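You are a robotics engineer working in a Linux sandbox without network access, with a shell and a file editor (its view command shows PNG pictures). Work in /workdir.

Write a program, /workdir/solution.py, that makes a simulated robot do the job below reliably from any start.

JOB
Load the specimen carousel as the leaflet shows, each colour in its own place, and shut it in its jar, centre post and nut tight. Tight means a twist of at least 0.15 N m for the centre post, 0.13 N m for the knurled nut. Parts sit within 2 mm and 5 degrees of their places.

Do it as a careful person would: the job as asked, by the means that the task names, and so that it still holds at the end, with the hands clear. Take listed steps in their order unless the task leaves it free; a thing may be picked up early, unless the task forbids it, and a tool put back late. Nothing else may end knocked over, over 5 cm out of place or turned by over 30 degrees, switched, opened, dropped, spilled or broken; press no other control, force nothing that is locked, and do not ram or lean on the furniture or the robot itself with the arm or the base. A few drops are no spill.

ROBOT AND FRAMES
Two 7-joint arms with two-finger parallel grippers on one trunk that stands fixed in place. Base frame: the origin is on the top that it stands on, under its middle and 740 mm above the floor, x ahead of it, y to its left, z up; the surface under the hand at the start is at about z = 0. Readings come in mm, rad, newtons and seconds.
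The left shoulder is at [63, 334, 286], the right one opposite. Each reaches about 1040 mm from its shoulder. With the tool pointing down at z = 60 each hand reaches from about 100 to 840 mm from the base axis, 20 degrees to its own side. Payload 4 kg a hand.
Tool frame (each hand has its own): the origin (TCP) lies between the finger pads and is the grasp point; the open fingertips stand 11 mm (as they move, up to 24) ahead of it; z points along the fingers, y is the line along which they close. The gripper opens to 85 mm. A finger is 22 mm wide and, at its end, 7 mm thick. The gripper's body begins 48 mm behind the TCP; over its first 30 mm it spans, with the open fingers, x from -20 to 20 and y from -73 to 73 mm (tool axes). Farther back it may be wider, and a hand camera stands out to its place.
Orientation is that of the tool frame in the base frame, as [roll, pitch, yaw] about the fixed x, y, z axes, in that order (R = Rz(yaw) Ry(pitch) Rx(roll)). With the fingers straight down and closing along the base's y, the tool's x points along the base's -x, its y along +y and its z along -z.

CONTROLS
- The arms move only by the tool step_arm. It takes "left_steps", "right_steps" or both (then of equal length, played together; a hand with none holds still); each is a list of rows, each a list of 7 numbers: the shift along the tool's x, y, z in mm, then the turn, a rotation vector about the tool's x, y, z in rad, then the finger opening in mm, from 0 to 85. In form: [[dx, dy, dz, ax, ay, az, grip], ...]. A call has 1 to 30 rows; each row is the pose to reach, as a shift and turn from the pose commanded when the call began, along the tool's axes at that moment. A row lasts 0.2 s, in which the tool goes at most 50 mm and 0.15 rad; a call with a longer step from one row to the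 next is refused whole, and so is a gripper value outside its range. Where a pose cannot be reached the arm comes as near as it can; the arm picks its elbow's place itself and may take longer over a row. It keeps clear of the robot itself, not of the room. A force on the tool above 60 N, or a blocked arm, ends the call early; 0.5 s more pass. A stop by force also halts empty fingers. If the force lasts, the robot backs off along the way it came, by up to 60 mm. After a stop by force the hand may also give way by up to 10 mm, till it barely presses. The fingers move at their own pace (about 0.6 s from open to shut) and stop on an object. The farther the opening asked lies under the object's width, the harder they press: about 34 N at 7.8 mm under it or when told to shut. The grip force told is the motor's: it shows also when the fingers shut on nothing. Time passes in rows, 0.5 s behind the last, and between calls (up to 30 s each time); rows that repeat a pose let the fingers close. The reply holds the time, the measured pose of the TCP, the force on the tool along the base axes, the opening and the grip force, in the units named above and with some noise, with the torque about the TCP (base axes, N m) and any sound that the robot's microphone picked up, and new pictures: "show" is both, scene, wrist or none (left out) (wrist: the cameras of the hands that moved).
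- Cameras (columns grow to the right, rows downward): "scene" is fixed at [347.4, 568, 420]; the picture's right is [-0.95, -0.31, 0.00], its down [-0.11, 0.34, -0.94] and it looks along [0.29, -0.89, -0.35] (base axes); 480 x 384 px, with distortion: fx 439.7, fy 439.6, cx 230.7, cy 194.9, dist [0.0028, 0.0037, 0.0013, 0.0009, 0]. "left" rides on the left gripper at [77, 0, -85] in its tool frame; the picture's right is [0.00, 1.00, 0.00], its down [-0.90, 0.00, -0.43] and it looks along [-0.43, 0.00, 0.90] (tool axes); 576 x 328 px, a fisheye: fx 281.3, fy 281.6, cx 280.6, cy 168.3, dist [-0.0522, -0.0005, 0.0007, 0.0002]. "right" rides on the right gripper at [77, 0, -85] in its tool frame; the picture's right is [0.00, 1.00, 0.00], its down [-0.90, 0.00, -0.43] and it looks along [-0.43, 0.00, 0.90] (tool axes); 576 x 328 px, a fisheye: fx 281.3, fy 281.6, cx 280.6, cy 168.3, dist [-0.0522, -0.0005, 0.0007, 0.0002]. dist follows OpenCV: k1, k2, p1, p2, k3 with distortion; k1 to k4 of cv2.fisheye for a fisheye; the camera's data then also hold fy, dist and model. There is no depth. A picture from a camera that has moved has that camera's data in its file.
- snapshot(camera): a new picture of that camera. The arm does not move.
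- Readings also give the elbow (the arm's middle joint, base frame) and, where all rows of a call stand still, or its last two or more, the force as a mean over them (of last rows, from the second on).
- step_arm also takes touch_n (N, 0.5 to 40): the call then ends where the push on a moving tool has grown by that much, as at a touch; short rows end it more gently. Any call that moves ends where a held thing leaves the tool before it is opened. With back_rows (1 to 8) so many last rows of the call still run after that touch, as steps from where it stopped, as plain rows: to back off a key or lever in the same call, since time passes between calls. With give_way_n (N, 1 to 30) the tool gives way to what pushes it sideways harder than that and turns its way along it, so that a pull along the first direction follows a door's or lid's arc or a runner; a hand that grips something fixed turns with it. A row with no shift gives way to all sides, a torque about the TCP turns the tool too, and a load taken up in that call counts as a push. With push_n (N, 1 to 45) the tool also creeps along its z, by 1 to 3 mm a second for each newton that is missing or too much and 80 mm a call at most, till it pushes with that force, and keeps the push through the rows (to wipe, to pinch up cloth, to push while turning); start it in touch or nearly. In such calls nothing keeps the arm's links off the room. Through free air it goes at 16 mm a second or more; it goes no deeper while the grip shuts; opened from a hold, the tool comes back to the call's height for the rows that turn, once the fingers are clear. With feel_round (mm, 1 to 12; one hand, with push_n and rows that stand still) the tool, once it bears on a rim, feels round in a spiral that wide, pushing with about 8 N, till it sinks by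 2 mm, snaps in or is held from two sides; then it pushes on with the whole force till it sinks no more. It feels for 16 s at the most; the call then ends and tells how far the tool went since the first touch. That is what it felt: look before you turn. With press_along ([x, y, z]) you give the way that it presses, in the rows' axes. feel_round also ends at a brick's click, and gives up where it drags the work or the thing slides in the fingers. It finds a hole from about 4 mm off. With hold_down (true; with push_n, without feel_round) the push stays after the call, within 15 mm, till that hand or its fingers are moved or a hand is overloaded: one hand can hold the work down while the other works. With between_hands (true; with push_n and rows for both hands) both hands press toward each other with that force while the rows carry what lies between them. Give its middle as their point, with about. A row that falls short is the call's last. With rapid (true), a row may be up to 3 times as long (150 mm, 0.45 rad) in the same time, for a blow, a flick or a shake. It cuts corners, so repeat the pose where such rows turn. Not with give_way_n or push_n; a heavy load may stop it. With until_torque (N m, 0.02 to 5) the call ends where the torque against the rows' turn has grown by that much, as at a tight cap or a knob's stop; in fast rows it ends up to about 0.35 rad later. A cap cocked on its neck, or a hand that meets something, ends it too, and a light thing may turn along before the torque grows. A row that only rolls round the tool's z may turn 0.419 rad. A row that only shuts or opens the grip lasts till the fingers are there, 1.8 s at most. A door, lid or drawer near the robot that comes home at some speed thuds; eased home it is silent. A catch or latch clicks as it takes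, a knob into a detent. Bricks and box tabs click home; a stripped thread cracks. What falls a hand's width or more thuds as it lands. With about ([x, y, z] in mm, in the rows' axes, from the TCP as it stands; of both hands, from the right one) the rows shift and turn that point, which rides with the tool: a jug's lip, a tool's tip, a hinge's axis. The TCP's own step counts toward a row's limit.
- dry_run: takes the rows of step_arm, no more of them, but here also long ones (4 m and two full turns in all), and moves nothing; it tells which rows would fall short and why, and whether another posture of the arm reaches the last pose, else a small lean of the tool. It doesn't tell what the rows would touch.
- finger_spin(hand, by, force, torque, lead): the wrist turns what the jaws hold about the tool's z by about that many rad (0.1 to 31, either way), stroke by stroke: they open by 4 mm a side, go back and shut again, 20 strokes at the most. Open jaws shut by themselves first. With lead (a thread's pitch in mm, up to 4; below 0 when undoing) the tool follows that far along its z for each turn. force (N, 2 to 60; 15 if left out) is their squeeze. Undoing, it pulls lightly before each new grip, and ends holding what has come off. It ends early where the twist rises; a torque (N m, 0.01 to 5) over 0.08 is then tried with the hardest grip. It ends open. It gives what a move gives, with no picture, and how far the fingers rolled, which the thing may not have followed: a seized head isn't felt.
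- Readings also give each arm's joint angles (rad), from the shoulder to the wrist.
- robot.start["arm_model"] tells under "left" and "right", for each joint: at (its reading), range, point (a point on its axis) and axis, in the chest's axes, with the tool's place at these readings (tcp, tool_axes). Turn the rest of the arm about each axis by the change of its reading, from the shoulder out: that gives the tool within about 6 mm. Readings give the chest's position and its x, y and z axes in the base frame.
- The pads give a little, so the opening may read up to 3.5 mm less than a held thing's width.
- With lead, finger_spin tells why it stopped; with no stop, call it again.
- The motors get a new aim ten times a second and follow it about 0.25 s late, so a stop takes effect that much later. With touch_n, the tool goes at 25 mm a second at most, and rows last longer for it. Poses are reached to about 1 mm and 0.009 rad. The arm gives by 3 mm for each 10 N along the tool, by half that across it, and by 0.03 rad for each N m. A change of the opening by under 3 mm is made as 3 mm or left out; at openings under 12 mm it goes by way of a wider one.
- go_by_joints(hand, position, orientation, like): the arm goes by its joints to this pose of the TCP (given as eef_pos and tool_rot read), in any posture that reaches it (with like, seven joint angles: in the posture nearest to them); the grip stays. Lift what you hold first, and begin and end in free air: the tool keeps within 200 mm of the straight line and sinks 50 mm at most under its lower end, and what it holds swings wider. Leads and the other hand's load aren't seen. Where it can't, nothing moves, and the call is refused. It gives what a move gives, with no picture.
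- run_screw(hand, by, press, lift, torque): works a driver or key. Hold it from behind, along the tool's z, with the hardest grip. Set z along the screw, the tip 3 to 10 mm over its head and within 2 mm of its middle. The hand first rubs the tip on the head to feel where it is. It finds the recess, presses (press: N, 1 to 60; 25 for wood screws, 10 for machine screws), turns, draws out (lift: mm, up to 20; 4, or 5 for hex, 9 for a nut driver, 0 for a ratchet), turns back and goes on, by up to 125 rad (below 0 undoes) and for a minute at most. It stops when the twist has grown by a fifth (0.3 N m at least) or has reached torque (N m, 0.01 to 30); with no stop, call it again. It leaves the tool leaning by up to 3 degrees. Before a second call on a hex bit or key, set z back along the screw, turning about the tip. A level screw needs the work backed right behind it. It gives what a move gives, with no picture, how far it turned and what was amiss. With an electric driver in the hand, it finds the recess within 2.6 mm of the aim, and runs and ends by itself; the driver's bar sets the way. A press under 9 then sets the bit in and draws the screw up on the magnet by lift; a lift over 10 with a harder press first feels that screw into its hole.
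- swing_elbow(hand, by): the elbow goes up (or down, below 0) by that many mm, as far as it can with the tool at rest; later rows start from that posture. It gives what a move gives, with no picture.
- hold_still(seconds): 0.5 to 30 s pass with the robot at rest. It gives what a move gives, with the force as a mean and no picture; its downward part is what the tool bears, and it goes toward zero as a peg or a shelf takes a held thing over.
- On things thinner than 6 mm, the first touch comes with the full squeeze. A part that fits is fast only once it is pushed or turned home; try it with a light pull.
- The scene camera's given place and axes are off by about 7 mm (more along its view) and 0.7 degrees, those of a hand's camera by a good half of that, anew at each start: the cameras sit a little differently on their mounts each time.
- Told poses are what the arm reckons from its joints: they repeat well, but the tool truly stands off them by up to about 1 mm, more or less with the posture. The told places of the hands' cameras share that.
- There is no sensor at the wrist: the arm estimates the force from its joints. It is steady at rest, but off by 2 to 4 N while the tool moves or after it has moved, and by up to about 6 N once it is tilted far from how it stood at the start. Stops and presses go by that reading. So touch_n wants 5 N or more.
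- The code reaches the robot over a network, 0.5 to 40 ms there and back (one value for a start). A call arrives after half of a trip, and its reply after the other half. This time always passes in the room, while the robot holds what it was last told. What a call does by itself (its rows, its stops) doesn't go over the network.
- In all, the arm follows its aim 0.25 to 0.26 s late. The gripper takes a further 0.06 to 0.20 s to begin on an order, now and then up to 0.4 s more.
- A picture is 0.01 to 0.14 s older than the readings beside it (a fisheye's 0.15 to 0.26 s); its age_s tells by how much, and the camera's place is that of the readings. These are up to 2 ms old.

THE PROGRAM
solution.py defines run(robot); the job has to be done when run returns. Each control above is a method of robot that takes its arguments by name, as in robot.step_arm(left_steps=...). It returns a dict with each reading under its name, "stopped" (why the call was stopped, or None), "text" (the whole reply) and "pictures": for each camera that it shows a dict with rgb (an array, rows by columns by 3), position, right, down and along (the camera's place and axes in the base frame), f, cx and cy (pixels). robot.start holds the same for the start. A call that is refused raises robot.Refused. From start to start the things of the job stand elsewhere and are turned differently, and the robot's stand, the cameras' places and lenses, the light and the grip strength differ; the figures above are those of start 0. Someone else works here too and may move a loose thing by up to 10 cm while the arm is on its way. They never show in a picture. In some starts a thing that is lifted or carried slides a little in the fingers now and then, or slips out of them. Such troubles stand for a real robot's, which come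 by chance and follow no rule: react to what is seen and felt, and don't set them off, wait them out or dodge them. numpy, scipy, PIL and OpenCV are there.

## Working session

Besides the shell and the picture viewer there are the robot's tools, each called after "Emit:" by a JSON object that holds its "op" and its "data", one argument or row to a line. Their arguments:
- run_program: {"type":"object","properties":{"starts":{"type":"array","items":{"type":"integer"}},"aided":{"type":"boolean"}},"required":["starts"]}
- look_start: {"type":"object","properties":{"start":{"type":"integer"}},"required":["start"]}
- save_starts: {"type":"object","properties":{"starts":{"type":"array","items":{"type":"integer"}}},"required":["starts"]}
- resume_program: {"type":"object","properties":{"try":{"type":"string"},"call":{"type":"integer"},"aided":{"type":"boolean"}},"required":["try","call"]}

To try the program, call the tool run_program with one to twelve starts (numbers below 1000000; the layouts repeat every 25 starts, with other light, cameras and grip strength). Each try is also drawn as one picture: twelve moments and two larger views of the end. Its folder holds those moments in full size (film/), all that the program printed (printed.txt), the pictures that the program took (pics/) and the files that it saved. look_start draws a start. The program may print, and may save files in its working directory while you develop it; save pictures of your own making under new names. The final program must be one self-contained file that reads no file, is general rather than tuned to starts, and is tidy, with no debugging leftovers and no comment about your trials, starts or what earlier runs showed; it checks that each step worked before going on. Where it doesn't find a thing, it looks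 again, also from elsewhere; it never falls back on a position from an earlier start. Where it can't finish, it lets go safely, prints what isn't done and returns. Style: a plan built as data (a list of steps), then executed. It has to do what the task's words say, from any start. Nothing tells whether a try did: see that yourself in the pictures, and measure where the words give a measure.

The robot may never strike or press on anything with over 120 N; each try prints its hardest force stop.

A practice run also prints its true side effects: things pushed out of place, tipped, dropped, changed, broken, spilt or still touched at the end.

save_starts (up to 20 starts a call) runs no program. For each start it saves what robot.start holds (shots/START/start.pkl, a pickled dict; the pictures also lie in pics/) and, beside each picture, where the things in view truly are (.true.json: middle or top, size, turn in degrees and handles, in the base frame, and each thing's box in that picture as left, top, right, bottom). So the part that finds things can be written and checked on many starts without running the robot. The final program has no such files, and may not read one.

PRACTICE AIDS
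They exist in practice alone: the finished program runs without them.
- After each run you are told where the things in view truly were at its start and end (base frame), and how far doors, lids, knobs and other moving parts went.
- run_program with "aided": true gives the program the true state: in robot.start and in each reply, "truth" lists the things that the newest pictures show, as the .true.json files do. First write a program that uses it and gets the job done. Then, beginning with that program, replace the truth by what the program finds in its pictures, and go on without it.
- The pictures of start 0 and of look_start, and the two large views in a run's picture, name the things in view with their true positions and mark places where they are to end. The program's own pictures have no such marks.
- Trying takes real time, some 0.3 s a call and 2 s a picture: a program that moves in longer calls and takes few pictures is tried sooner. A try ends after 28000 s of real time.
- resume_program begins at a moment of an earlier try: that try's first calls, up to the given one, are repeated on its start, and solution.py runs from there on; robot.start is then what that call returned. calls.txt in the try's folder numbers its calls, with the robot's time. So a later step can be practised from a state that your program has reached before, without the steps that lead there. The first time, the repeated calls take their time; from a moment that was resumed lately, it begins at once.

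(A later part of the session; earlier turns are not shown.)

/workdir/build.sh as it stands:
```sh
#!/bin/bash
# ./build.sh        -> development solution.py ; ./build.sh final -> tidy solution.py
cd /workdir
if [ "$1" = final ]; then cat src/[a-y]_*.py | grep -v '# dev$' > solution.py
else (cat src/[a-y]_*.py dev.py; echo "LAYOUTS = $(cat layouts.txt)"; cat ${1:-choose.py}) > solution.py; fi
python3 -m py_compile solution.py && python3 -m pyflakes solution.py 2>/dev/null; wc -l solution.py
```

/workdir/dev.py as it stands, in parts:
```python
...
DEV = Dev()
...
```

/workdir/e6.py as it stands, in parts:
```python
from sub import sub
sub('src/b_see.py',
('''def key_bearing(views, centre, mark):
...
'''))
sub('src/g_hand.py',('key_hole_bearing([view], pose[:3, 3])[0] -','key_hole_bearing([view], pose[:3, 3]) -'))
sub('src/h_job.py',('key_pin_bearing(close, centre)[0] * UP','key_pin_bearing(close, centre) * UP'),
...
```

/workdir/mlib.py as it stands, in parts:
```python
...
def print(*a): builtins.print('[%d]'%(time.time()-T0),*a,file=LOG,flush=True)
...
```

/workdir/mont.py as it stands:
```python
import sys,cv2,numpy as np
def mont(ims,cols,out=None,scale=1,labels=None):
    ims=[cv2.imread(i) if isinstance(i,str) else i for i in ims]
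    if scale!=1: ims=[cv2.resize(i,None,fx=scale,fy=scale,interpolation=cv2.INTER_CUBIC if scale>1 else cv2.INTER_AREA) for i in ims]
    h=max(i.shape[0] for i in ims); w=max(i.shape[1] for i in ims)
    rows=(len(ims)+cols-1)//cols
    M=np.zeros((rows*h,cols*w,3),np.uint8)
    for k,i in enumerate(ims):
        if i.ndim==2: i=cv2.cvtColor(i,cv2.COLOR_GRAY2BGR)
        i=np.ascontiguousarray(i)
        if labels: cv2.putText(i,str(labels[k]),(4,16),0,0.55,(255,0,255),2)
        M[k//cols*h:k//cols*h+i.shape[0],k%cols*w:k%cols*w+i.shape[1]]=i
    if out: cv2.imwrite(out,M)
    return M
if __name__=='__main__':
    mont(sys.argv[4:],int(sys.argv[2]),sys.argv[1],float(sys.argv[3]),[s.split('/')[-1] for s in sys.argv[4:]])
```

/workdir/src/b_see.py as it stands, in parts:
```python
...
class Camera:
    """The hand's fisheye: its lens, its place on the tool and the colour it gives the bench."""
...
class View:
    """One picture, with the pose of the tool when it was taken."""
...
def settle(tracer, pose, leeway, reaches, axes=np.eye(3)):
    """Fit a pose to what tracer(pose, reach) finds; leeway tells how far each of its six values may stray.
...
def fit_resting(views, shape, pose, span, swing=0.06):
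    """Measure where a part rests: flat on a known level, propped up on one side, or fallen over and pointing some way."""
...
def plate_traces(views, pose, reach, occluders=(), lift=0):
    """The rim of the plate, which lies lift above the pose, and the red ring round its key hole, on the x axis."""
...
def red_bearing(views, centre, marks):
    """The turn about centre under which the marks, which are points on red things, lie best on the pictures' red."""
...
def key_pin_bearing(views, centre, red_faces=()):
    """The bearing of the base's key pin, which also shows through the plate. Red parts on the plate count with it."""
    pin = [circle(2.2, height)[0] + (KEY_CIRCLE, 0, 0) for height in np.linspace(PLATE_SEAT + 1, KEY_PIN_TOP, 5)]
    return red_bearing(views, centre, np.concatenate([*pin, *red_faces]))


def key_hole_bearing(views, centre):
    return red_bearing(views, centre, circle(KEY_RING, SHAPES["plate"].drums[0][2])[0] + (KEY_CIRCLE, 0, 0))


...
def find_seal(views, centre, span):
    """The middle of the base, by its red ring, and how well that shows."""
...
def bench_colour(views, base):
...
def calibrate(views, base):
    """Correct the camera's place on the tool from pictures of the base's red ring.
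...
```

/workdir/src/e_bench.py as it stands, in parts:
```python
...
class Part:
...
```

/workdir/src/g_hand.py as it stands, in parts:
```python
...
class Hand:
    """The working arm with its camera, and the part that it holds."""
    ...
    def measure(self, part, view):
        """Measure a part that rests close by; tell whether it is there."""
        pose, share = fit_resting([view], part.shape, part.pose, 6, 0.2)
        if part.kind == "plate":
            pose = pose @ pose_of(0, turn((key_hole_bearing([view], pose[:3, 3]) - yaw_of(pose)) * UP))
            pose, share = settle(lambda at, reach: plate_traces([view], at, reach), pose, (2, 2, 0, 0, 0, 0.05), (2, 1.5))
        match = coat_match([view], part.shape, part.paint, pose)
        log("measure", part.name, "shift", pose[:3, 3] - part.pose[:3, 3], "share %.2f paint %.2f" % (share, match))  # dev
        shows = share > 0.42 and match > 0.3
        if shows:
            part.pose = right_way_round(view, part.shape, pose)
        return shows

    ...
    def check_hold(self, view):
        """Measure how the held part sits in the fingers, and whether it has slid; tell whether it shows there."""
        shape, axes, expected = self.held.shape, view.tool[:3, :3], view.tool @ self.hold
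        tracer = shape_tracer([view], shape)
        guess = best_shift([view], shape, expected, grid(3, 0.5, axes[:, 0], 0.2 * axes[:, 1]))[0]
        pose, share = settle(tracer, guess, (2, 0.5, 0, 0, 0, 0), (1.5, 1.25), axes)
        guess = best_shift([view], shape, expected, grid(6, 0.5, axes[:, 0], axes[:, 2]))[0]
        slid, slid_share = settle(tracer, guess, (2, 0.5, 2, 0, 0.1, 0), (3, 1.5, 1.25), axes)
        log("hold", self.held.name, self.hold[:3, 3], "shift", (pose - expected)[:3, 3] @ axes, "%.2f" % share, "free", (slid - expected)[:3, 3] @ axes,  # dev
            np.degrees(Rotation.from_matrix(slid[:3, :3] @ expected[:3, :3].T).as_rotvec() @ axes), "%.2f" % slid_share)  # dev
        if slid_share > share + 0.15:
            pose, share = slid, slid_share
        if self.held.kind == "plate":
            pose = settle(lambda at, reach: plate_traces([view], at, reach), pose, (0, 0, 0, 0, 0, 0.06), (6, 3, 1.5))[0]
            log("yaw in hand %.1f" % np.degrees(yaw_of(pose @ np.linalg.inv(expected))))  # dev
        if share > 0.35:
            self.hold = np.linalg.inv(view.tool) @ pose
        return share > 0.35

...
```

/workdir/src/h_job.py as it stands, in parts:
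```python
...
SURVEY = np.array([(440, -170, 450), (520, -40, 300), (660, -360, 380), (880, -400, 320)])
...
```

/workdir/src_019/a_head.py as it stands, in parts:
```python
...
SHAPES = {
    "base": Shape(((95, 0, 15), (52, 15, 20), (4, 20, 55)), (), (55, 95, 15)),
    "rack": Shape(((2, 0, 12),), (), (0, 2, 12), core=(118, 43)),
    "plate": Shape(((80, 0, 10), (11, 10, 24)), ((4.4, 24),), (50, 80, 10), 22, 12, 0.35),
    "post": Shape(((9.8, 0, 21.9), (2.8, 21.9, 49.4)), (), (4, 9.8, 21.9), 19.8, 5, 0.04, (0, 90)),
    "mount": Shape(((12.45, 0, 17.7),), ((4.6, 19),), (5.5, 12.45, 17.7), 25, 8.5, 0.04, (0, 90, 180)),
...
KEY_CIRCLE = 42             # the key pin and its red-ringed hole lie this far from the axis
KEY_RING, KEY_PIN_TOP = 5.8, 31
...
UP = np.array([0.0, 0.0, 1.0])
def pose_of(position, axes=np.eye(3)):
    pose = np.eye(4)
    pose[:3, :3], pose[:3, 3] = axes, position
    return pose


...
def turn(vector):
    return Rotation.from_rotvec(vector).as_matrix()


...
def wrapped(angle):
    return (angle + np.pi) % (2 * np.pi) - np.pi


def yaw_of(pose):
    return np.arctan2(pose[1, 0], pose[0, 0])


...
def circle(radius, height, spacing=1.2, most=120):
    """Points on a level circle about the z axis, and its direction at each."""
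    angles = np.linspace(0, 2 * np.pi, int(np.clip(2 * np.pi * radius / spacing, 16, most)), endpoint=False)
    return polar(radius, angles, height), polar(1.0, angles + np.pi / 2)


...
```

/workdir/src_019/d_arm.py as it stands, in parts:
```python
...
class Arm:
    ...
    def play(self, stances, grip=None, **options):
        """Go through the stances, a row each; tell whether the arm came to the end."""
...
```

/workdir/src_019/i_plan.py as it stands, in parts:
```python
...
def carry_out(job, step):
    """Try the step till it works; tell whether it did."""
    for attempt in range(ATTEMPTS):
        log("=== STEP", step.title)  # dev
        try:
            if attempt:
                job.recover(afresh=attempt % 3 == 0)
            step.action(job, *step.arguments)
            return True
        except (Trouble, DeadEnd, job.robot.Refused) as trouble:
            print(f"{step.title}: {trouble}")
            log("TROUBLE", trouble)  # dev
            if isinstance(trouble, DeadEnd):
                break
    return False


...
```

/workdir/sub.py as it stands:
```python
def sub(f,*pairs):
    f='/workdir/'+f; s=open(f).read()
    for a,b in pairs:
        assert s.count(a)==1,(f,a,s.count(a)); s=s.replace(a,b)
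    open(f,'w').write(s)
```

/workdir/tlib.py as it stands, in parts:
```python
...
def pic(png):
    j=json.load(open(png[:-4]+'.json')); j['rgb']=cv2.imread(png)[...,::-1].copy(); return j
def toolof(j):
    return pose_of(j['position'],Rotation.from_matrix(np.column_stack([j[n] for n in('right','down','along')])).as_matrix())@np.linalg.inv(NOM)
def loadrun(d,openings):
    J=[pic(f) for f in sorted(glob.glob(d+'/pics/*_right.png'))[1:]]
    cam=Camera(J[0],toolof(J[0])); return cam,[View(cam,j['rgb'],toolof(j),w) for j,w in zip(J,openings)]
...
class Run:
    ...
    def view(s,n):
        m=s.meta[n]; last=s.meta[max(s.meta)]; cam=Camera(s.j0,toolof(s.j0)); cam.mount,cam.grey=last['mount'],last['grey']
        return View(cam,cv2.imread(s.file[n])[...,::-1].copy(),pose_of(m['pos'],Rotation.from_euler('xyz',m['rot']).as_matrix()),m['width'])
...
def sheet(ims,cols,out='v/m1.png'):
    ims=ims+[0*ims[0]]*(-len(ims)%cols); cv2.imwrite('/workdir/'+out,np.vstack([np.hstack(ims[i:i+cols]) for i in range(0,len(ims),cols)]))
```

```bash
cd /workdir && cat all.py; cat dev.py; cat > plateonly.py <<'EOF'
def _choose(job, plan):
    DEV.job = job
    return plan[:3]
EOF
```

```text
VARIANT = 0
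def choose(s, job, plan): return plan


# ---- development harness
import pickle, time
np.set_printoptions(precision=2, suppress=True, linewidth=220)
class Dev:
    def __init__(s): s.n = 0; s.texts = []; s.meta = {}; s.job = None; s.file = None; s.t0 = time.time()
    def begin(s, robot):
        s.robot = robot; s.start = robot.start; s.Refused = robot.Refused; s.file = open("log.txt", "w")
        s.layout = int(np.linalg.norm(np.array(LAYOUTS) - robot.start["right_eef_pos"], axis=1).argmin())
        return s
    def __getattr__(s, name):
        def call(**kw):
            s.n += 1
            r = getattr(s.robot, name)(**kw)
            rest = " ".join(l for l in r["text"].split("\n") if not l.startswith(("left_", "right_", "time", "chest", "right joints", "left joints")))
            s.texts.append(rest)
            if "right_eef_pos" in r:
                o = {k: v for k, v in kw.items() if not k.endswith("steps") and k not in ("hand", "like", "position", "orientation", "press_along")}
                log("  #%d %s[%d] %s t=%.1f p=%s rot=%s F=%s Tz=%.2f w=%.1f/%.0f q=%s %s" % (s.n, name[:4], len(kw.get("right_steps", ())), o, r["time"], r["right_eef_pos"], np.round(r["right_tool_rot"], 3).tolist(), r["right_contact_force"], r["right_ft_torque"][2], r["right_width"], r["right_grasp_force"], np.round(r["right_joint angles"], 2), rest[:260]))
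                if s.job:
                    j = s.job; h = j.hand
                    s.meta[s.n] = dict(pos=r["right_eef_pos"], rot=r["right_tool_rot"], width=r["right_width"], mount=h.camera.mount, grey=h.camera.grey, held=h.held and h.held.name, hold=None if h.hold is None else h.hold.copy(), base=j.bench.base.pose, rack=j.bench.rack.pose, ground=j.bench.ground and j.bench.ground.points[j.bench.ground.vertices], grip=h.arm.grip,
                                       parts={p.name: (p.kind, p.paint, None if p.pose is None else p.pose.copy(), p.seat if p.seated else None) for p in j.bench.parts})
                    if s.n % 5 == 0: s.end()
            return r
        return call
    def end(s): pickle.dump(s.meta, open("meta.pkl", "wb"))
    def twist_test(s, job):
        arm = job.arm; w = arm.width
        def tz(n=6): return np.mean([s.robot.hold_still(seconds=0.5)["right_ft_torque"][2] for _ in range(n)])
        if VARIANT != "twist": return
        st = arm.stance
        if arm.joints[6] < -2.3: arm.move(st + [0, 0, 0, 1.0, 0]); st = arm.stance
        t0 = tz(); arm.jaws(0); t1 = tz(); out = []
        for a in (0.03, 0.1, 0.3):
            arm.move(st - [0, 0, 0, a, 0]); out.append((a, round(float(st[3] - arm.stance_of(arm.pose)[3]), 3), round(tz(), 3)))
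        arm.jaws(w); log("twist open %.3f shut %.3f" % (t0, t1), out, "open %.3f" % tz())
    def choose(s, job, plan):
        s.job = job
        return choose(s, job, plan)
DEV = Dev()
def log(*a):
    if DEV.file: print("[%d]" % (time.time() - DEV.t0), *a, file=DEV.file, flush=True)
```

```bash
cd /workdir && ls runs/020_start535/pics/*_right.png | sed -n 1,16p | xargs -n1 basename | tr '\n' ' '; cat > p535.py <<'EOF'
from tlib import *
d='runs/020_start535'
F=sorted(glob.glob(d+'/pics/*_right.png'),key=lambda f:int(f.split('/')[-1].split('_')[0]))
ims=[]
for f in F[5:14]:
    j=pic(f); t=toolof(j); print(f[-14:],t[:3,3].round(1),np.degrees(np.arctan2(t[0,1],-t[1,1])).round(1))
    im=j['rgb'][...,::-1].copy(); cv2.putText(im,f[-13:-10],(4,16),0,.6,(255,0,255),2); ims.append(im)
sheet(ims,3)
EOF
python3 p535.py
```

```text
000_right.png 005_right.png 006_right.png 007_right.png 009_right.png 010_right.png 012_right.png 013_right.png 015_right.png 017_right.png 018_right.png 019_right.png 021_right.png 022_right.png 023_right.png 027_right.png /010_right.png [ 590.1 -341.7   99.2] -80.4
/012_right.png [ 591. -342.   99.] -0.1
/013_right.png [ 590.6 -342.    99.2] 80.3
/015_right.png [ 310.9 -127.9   80.3] 9.8
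/017_right.png [ 310.5 -136.2  136.9] -0.0
/018_right.png [310.4 -11.6 137.6] -0.1
/019_right.png [ 279.3 -118.    76.6] -0.0
/021_right.png [294.7 -24.   71.6] -0.1
/022_right.png [303.6 -83.   81.5] 6.1
```

View /workdir/v/m1.png

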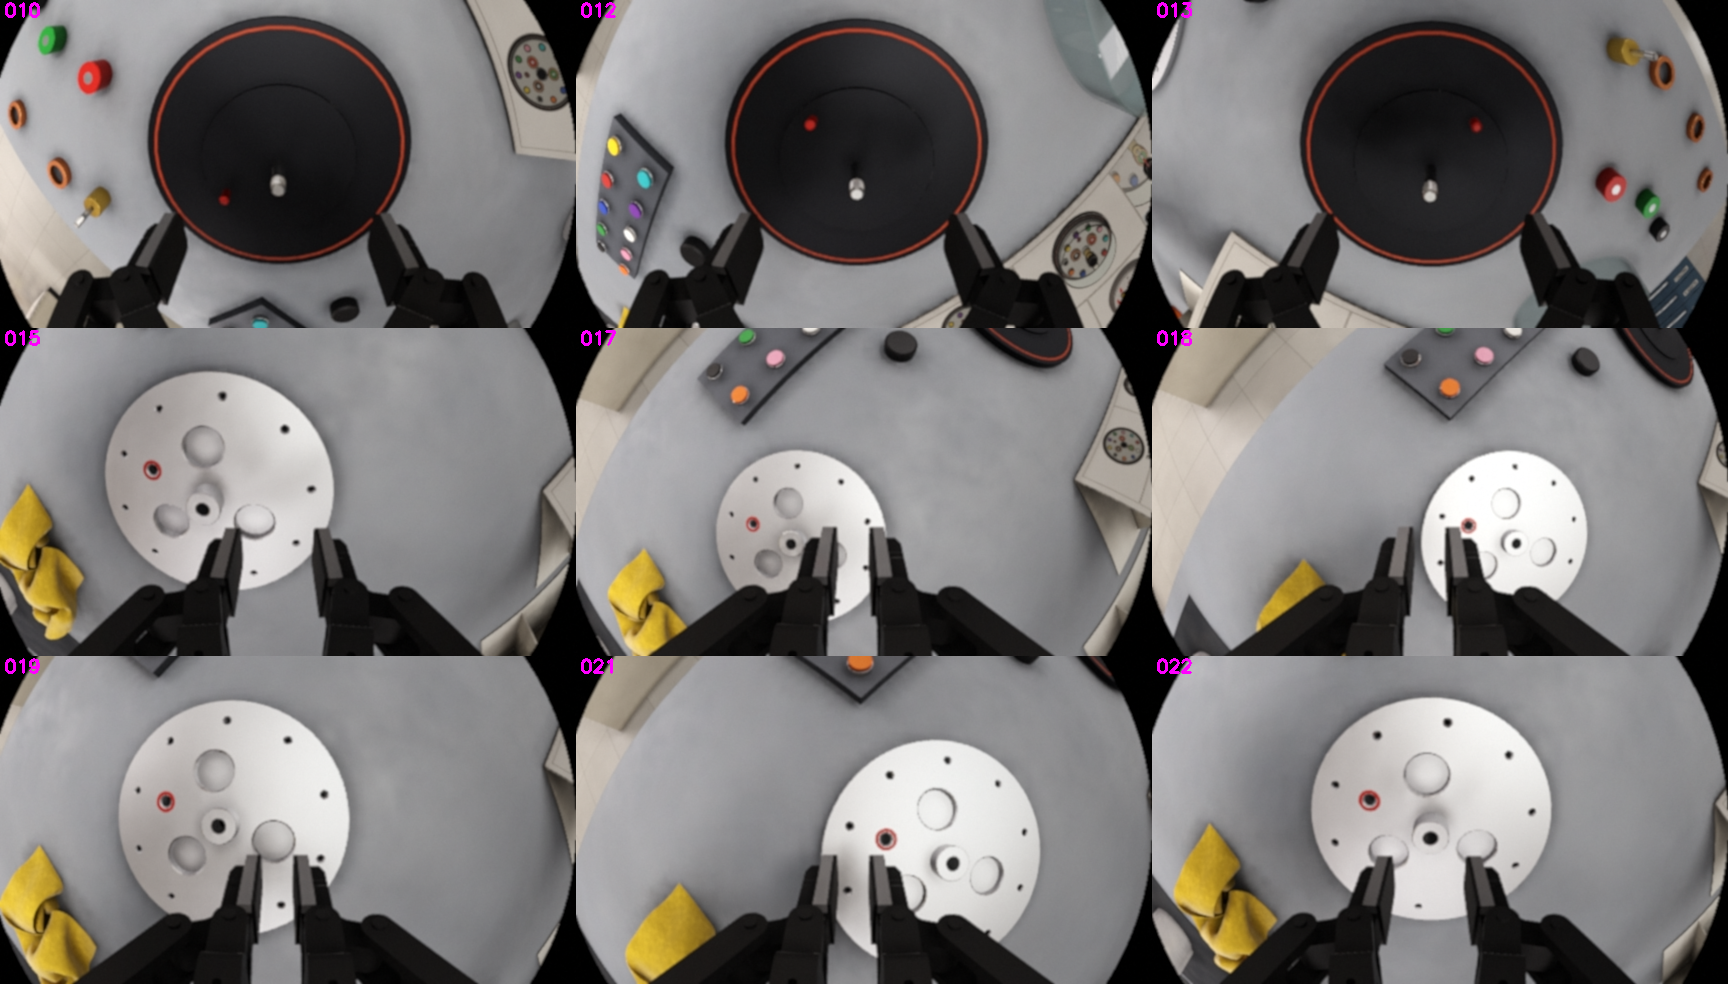

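```bash
cd /workdir && sed -i 's/F\[5:14\]/F[14:20]/' p535.py && python3 p535.py
```

```text
/023_right.png [303.7 -83.1  80.3] 45.9
/027_right.png [ 571.1 -349.9  107.1] 16.6
/037_right.png [ 572.  -350.9  109.8] 18.7
/045_right.png [ 571.2 -351.7  108.6] 22.9
/049_right.png [ 590.7 -344.4  102.5] 24.5
/050_right.png [ 746.1 -276.7   73.4] 4.9
```

View /workdir/v/m1.png

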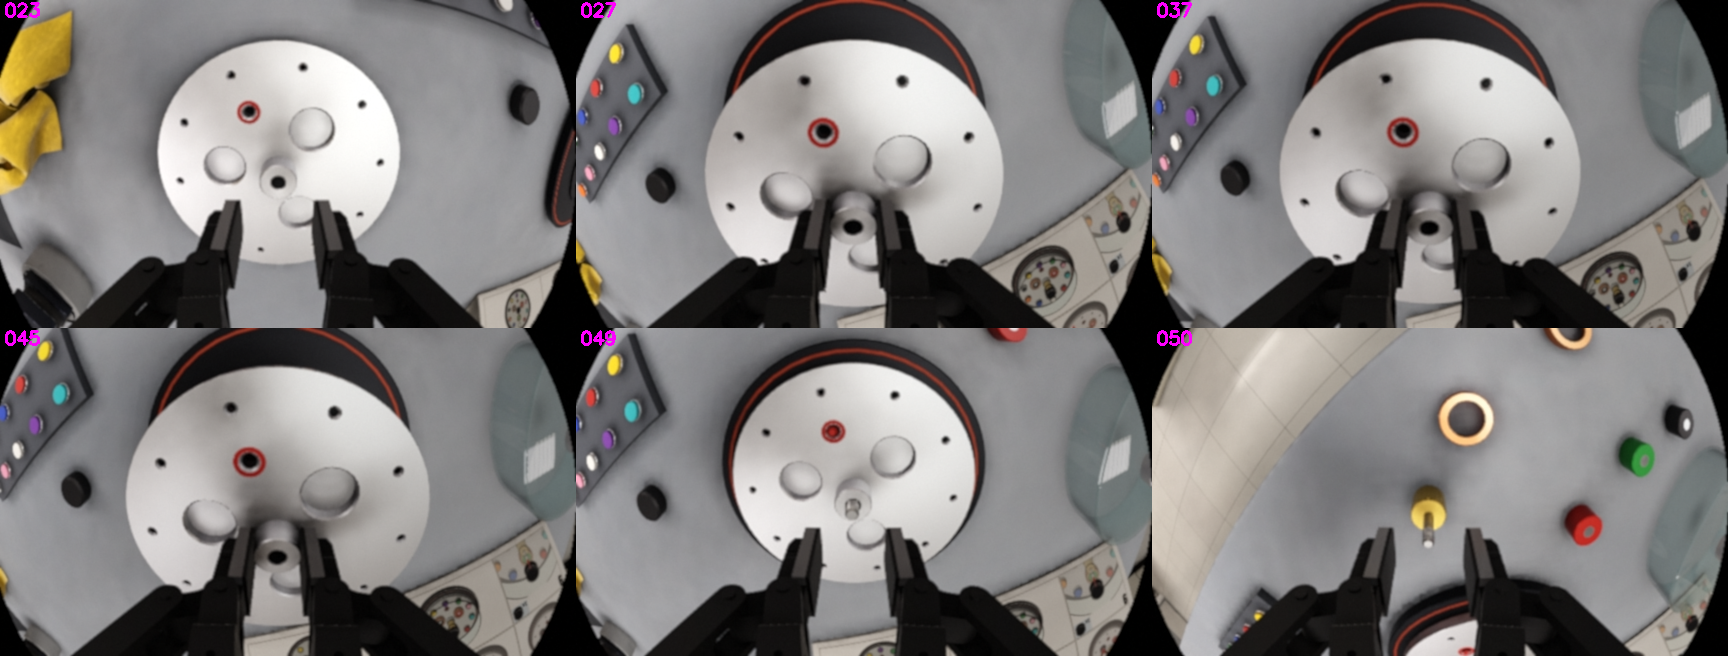

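```bash
cd /workdir && cat > p535b.py <<'EOF'
from tlib import *
d='runs/020_start535'
F=sorted(glob.glob(d+'/pics/*_right.png'),key=lambda f:int(f.split('/')[-1].split('_')[0]))
J=[pic(f) for f in F]
cam=Camera(J[0],toolof(J[0]))
def V(i,w): return View(cam,J[i]['rgb'],toolof(J[i]),w)
views=[V(i,85) for i in range(1,5)]
c,cl=find_seal(views,SURVEY.mean(0),350); cam.grey=bench_colour(views,c)
views=[V(i,85) for i in range(1,5)]; close=[V(i,85) for i in (5,6,7)]
c,sh=calibrate(views+close,c); print(c,sh,cam.mount[:3,3])
close=[V(i,85) for i in (5,6,7)]
print('key',np.degrees(key_pin_bearing(close,c)),[np.degrees(key_pin_bearing([v],c)).round(1) for v in close])
S=SHAPES['plate']
v=V(14,34); p=pose_of([303.5,-83,0]); p,s=fit_resting([v],S,p,6,.2)
p=p@pose_of(0,turn((key_hole_bearing([v],p[:3,3])-yaw_of(p))*UP)); p,s=settle(lambda at,r:plate_traces([v],at,r),p,(2,2,0,0,0,.05),(2,1.5)); print('table',p[:3,3],np.degrees(yaw_of(p)),s)
t=v.tool.copy(); t[2,3]-=45; hold=np.linalg.inv(t)@p; print(hold)
for i in (15,16,17):
    v=V(i,21); e=v.tool@hold
    q,s=settle(lambda at,r:plate_traces([v],at,r),e,(3,3,3,.05,.05,.1),(10,6,3,1.5,1.25))
    h=np.linalg.inv(v.tool)@q
    print(i,'free fit: in-hand shift',(h-hold)[:3,3],'turn(deg)',np.degrees(Rotation.from_matrix(h[:3,:3]@hold[:3,:3].T).as_rotvec()),'share %.2f'%s,'world yaw %.1f'%np.degrees(yaw_of(q)))
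    q,s=settle(lambda at,r:plate_traces([v],at,r),e,(3,3,0,0,0,.1),(10,6,3,1.5,1.25))
    h=np.linalg.inv(v.tool)@q
    print(i,'flat fit: in-hand shift',(h-hold)[:3,3],'turn(deg)',np.degrees(Rotation.from_matrix(h[:3,:3]@hold[:3,:3].T).as_rotvec()),'share %.2f'%s,'world yaw %.1f'%np.degrees(yaw_of(q)))
v=V(18,30); q,s=settle(lambda at,r:plate_traces([v],at,r),pose_of([*c[:2],20],turn(np.radians(40)*UP)),(3,3,0,0,0,.1),(10,6,3,1.5,1.25)); print('seated',q[:3,3],np.degrees(yaw_of(q)),s)
EOF
python3 p535b.py
```

```text
[ 590.53 -343.66    0.  ] 1.0 [ 78.22   0.42 -87.27]
key 40.542269923424854 [np.float64(40.2), np.float64(40.8), np.float64(40.6)]
table [304.06 -82.59   0.  ] 70.14806809654702 1.0
[[ 0.91 -0.41  0.    0.6 ]
 [-0.41 -0.91 -0.   -0.09]
 [ 0.    0.   -1.   35.31]
 [ 0.    0.    0.    1.  ]]
15 free fit: in-hand shift [-0.51 -0.28  3.18] turn(deg) [ 0.01 -0.52  5.78] share 1.00 world yaw 35.0
15 flat fit: in-hand shift [-0.09 -2.08  0.  ] turn(deg) [-0.02  0.    8.93] share 0.57 world yaw 31.8
16 free fit: in-hand shift [ 0.22 -0.35  2.62] turn(deg) [0.32 1.71 8.52] share 1.00 world yaw 34.4
16 flat fit: in-hand shift [ 0.02 -0.83  0.  ] turn(deg) [-0.08  0.04  9.5 ] share 0.63 world yaw 33.4
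17 free fit: in-hand shift [ 1.18 -0.33  2.37] turn(deg) [0.69 5.23 7.9 ] share 0.93 world yaw 39.2
17 flat fit: in-hand shift [ 0.41 -0.32 -0.01] turn(deg) [ 0.19 -0.    7.37] share 0.50 world yaw 39.8
seated [ 589.65 -344.08   20.  ] 40.529207109418124 0.9230769230769231
```

```bash
cd /workdir && cat > yawtest.py <<'EOF'
from tlib import *
import re
S=SHAPES['plate']
rows=[]
for d in sorted(glob.glob('runs/01[6789]_*')):
    try: R=Run(d.split('/')[1])
    except Exception as e: continue
    for n in R.pics:
        m=R.meta[n]
        if m['held']=='plate' and m['base'] is not None and np.linalg.norm(np.array(m['pos'][:2])-m['base'][:2,3])<40:
            v=R.view(n); e=v.tool@m['hold']
            ref,s=settle(lambda at,r:plate_traces([v],at,r),e,(3,3,3,.05,.05,.1),(10,6,3,1.5,1.25))
            out=[]
            for off in (0,4,-4,8,-8,12,-12):
                p=pose_of(ref[:3,3],turn(np.radians(off)*UP)@ref[:3,:3])
                a=settle(lambda at,r:plate_traces([v],at,r),p,(0,0,0,0,0,.06),(6,3,1.5))[0]
                b=settle(lambda at,r:plate_traces([v],at,r),p,(0,0,0,0,0,.1),(16,12,6,3,1.5))[0]
                k=p@pose_of(0,turn((key_hole_bearing([v],p[:3,3])-yaw_of(p))*UP))
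                c=settle(lambda at,r:plate_traces([v],at,r),k,(0,0,0,0,0,.06),(3,1.5))[0]
                out.append([np.degrees(wrapped(yaw_of(x)-yaw_of(ref))) for x in (a,b,c)])
            rows.append(out)
            print(d[-12:],n,'turned %.1f'%np.degrees(wrapped(yaw_of(ref)-yaw_of(e))),'share %.2f'%s,'worst',np.abs(out).max(0).round(1))
rows=np.abs(np.array(rows)); print('max by offset (old, wide, key)'); print(rows.max(0).round(1))
EOF
timeout 550 python3 yawtest.py | tail -50
```

```text
016_start506 15 turned 0.4 share 0.98 worst [14.6 15.7  0. ]
016_start507 15 turned 0.7 share 0.98 worst [14.5 15.7  0. ]
016_start508 15 turned 0.2 share 0.96 worst [15.5 15.6  0. ]
016_start509 15 turned 0.2 share 0.98 worst [15.4 15.6  0. ]
016_start510 15 turned 0.4 share 1.00 worst [12.8 15.6  0. ]
016_start511 15 turned 0.4 share 0.99 worst [15.4 15.7  0. ]
017_start512 15 turned 0.1 share 0.93 worst [15.1 15.6  0. ]
017_start513 15 turned 0.3 share 1.00 worst [15.5 15.7  0. ]
017_start514 15 turned 0.4 share 1.00 worst [15.5 15.6  0. ]
017_start515 15 turned 0.2 share 0.95 worst [15.5 15.7  0. ]
017_start516 15 turned 0.4 share 1.00 worst [15.5 15.7  0. ]
017_start517 15 turned 0.3 share 0.97 worst [15.5 15.7  0. ]
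017_start518 20 turned 0.3 share 0.98 worst [15.5 15.7  0. ]
017_start519 25 turned 1.5 share 1.00 worst [15.7 15.8  0. ]
017_start520 25 turned 0.4 share 0.94 worst [15.2 15.6  0. ]
017_start521 15 turned 0.2 share 0.98 worst [15.5 15.6  0. ]
017_start522 15 turned -0.0 share 1.00 worst [15.6 15.7  0. ]
017_start523 15 turned 1.8 share 1.00 worst [15.5 15.7  0. ]
/018_start12 25 turned 0.3 share 1.00 worst [12.2 15.7  0. ]
/018_start13 15 turned 0.1 share 0.99 worst [15.1 15.7  0. ]
/018_start14 21 turned 0.4 share 0.99 worst [15.4 15.6  0. ]
/018_start15 15 turned 0.2 share 0.95 worst [15.  15.7  0. ]
/018_start16 25 turned 0.1 share 0.98 worst [14.5 15.7  0. ]
/018_start17 15 turned 0.4 share 0.99 worst [14.6 15.7  0. ]
/018_start18 15 turned 0.4 share 1.00 worst [15.4 15.5  0. ]
/018_start19 15 turned 0.2 share 1.00 worst [15.5 15.7  0. ]
/018_start20 25 turned 0.3 share 1.00 worst [15.1 15.7  0. ]
/018_start21 15 turned 0.4 share 0.97 worst [14.7 15.7  0. ]
/018_start22 15 turned 0.1 share 1.00 worst [15.2 15.6  0. ]
/018_start24 15 turned 0.3 share 1.00 worst [15.5 15.6  0. ]
s/019_start0 15 turned 0.2 share 1.00 worst [15.5 15.7  0. ]
s/019_start1 15 turned 0.3 share 1.00 worst [15.5 15.6  0. ]
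/019_start10 15 turned 0.6 share 1.00 worst [15.5 15.6  0. ]
/019_start11 15 turned 0.7 share 1.00 worst [15.6 15.6  0. ]
s/019_start2 15 turned -1.9 share 0.99 worst [14.5 15.7  0. ]
s/019_start3 15 turned 0.5 share 1.00 worst [15.2 15.7  0. ]
s/019_start4 15 turned 1.1 share 0.98 worst [15.2 15.7  0. ]
s/019_start5 15 turned -3.9 share 0.98 worst [12.2 15.8  0. ]
s/019_start6 15 turned 0.2 share 1.00 worst [14.8 15.8  0. ]
s/019_start7 35 turned 0.7 share 0.98 worst [14.8 15.7  0. ]
s/019_start8 15 turned 0.2 share 1.00 worst [12.9 15.7  0. ]
s/019_start9 15 turned 0.2 share 0.99 worst [15.5 15.6  0. ]
max by offset (old, wide, key)
[[ 0.   0.   0. ]
 [ 0.   0.   0. ]
 [ 0.   0.   0. ]
 [ 7.6  0.   0. ]
 [ 8.8  0.   0. ]
 [15.6 15.8  0. ]
 [15.7 15.8  0. ]]
```

```bash
cd /workdir && cp -r src src_020 && cat > e7.py <<'EOF'
from sub import sub
sub('src/b_see.py',
('''def key_hole_bearing(views, centre):
    return red_bearing(views, centre, circle(KEY_RING, SHAPES["plate"].drums[0][2])[0] + (KEY_CIRCLE, 0, 0))
''',
'''def fit_key_hole(view, pose, play):
    """Turn the plate's pose till its x axis points at the key hole, and settle it; it may also shift by about play."""
    ring = circle(KEY_RING, SHAPES["plate"].drums[0][2])[0] + (KEY_CIRCLE, 0, 0)
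    pose = pose @ pose_of(0, turn((red_bearing([view], pose[:3, 3], ring) - yaw_of(pose)) * UP))
    return settle(lambda at, reach: plate_traces([view], at, reach), pose, (play, play, 0, 0, 0, 0.05), (3, 1.5))
'''))
sub('src/g_hand.py',
('''            pose = pose @ pose_of(0, turn((key_hole_bearing([view], pose[:3, 3]) - yaw_of(pose)) * UP))
            pose, share = settle(lambda at, reach: plate_traces([view], at, reach), pose, (2, 2, 0, 0, 0, 0.05), (2, 1.5))
''','''            pose, share = fit_key_hole(view, pose, 2)
'''),
('''            pose = settle(lambda at, reach: plate_traces([view], at, reach), pose, (0, 0, 0, 0, 0, 0.06), (6, 3, 1.5))[0]
''','''            pose = fit_key_hole(view, pose, 0)[0]
'''))
sub('src/i_plan.py',
('''        except (Trouble, DeadEnd, job.robot.Refused) as trouble:
''','''        except Exception as trouble:        # whatever went wrong, the hand still has to be brought to a safe end
'''))
EOF
python3 e7.py && grep -n "key_hole_bearing" src/*.py mock.py; cat > p535c.py <<'EOF'
exec(open('p535b.py').read().split("S=SHAPES")[0])
S=SHAPES['plate']
v=V(14,34); p,s=fit_resting([v],S,pose_of([303.5,-83,0]),6,.2); p,s=fit_key_hole(v,p,2); print('table',p[:3,3],np.degrees(yaw_of(p)),s)
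t=v.tool.copy(); t[2,3]-=45; hold=np.linalg.inv(t)@p
for i in (15,16,17):
    h=Hand.__new__(Hand); h.held=Part('plate','plate','white'); h.hold=hold.copy(); v=V(i,21)
    print(h.check_hold(v),'world yaw %.1f'%np.degrees(yaw_of(v.tool@h.hold)))
EOF
python3 p535c.py
```

```text
[ 590.53 -343.66    0.  ] 1.0 [ 78.22   0.42 -87.27]
key 40.542269923424854 [np.float64(40.2), np.float64(40.8), np.float64(40.6)]
table [304.05 -82.59   0.  ] 70.14485151748933 1.0
hold plate [ 0.6  -0.09 35.31] shift [ 1.1 -0.5  0. ] 0.26 free [-0.48 -0.39  3.17] [ 0.   -0.54 -0.  ] 0.91
yaw in hand -5.9
True world yaw 34.8
hold plate [ 0.6  -0.09 35.31] shift [ 0.05 -0.34  0.  ] 0.39 free [ 0.29 -0.52  2.68] [0.   1.63 0.  ] 0.90
yaw in hand -8.7
True world yaw 34.2
hold plate [ 0.6  -0.09 35.31] shift [ 0.68 -0.57 -0.  ] 0.53 free [ 0.79 -0.51  0.85] [0.   1.41 0.  ] 0.60
yaw in hand -7.8
True world yaw 39.3
```

```bash
cd /workdir && ./build.sh all.py && (OMP_NUM_THREADS=1 timeout 500 python3 -u mock.py 7 moves > /tmp/m7.txt 2>&1 &  OMP_NUM_THREADS=1 timeout 500 python3 -u mock.py 3 none > /tmp/m3.txt 2>&1; wait; uniq -c /tmp/m7.txt | tail -5 | cut -c1-160; echo ----; uniq -c /tmp/m3.txt | tail -5 | cut -c1-400); ./build.sh final && python3 lint.py | head -3; cp solution.py final_v2.py; diff final_v1.py final_v2.py
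```

```text
1891 solution.py
      1 MOCK shove rack (40, 60)
      1 The carousel is loaded and shut in its jar.
      1 swings 0 room 170 calls 100 time 212
      1 plate 0.0; centre post 142.0; black mount 284.7; red mount 145.3; green mount 316.7; black mount's collar 323.1; red mount's collar 264.6; green mount's
      1 real 67
----
      1 The carousel is loaded and shut in its jar.
      1 swings 1 room 39 calls 188 time 731
      1 plate 0.0; centre post 0.1; black mount 0.1; red mount 0.1; green mount 0.0; black mount's collar 0.1; red mount's collar 0.1; green mount's collar 0.1; yellow stub 1.5; black stub 1.3; orange stub 1.3; blue stub 1.3; white stub 1.5; red stub 1.4; teal stub 1.4; pink stub 1.3; green stub 1.3; purple stub 1.4; lid 0.0; knurled nut 0.1; 
      1 real 73
1820 solution.py
once only: []
undefined: set()
long lines: []
479,480c479,483
< def key_hole_bearing(views, centre):
<     return red_bearing(views, centre, circle(KEY_RING, SHAPES["plate"].drums[0][2])[0] + (KEY_CIRCLE, 0, 0))
---
> def fit_key_hole(view, pose, play):
>     """Turn the plate's pose till its x axis points at the key hole, and settle it; it may also shift by about play."""
>     ring = circle(KEY_RING, SHAPES["plate"].drums[0][2])[0] + (KEY_CIRCLE, 0, 0)
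>     pose = pose @ pose_of(0, turn((red_bearing([view], pose[:3, 3], ring) - yaw_of(pose)) * UP))
>     return settle(lambda at, reach: plate_traces([view], at, reach), pose, (play, play, 0, 0, 0, 0.05), (3, 1.5))
1361,1362c1364
<             pose = pose @ pose_of(0, turn((key_hole_bearing([view], pose[:3, 3]) - yaw_of(pose)) * UP))
<             pose, share = settle(lambda at, reach: plate_traces([view], at, reach), pose, (2, 2, 0, 0, 0, 0.05), (2, 1.5))
---
>             pose, share = fit_key_hole(view, pose, 2)
1472c1474
<             pose = settle(lambda at, reach: plate_traces([view], at, reach), pose, (0, 0, 0, 0, 0, 0.06), (6, 3, 1.5))[0]
---
>             pose = fit_key_hole(view, pose, 0)[0]
1805c1807
<         except (Trouble, DeadEnd, job.robot.Refused) as trouble:
---
>         except Exception as trouble:        # whatever went wrong, the hand still has to be brought to a safe end
```

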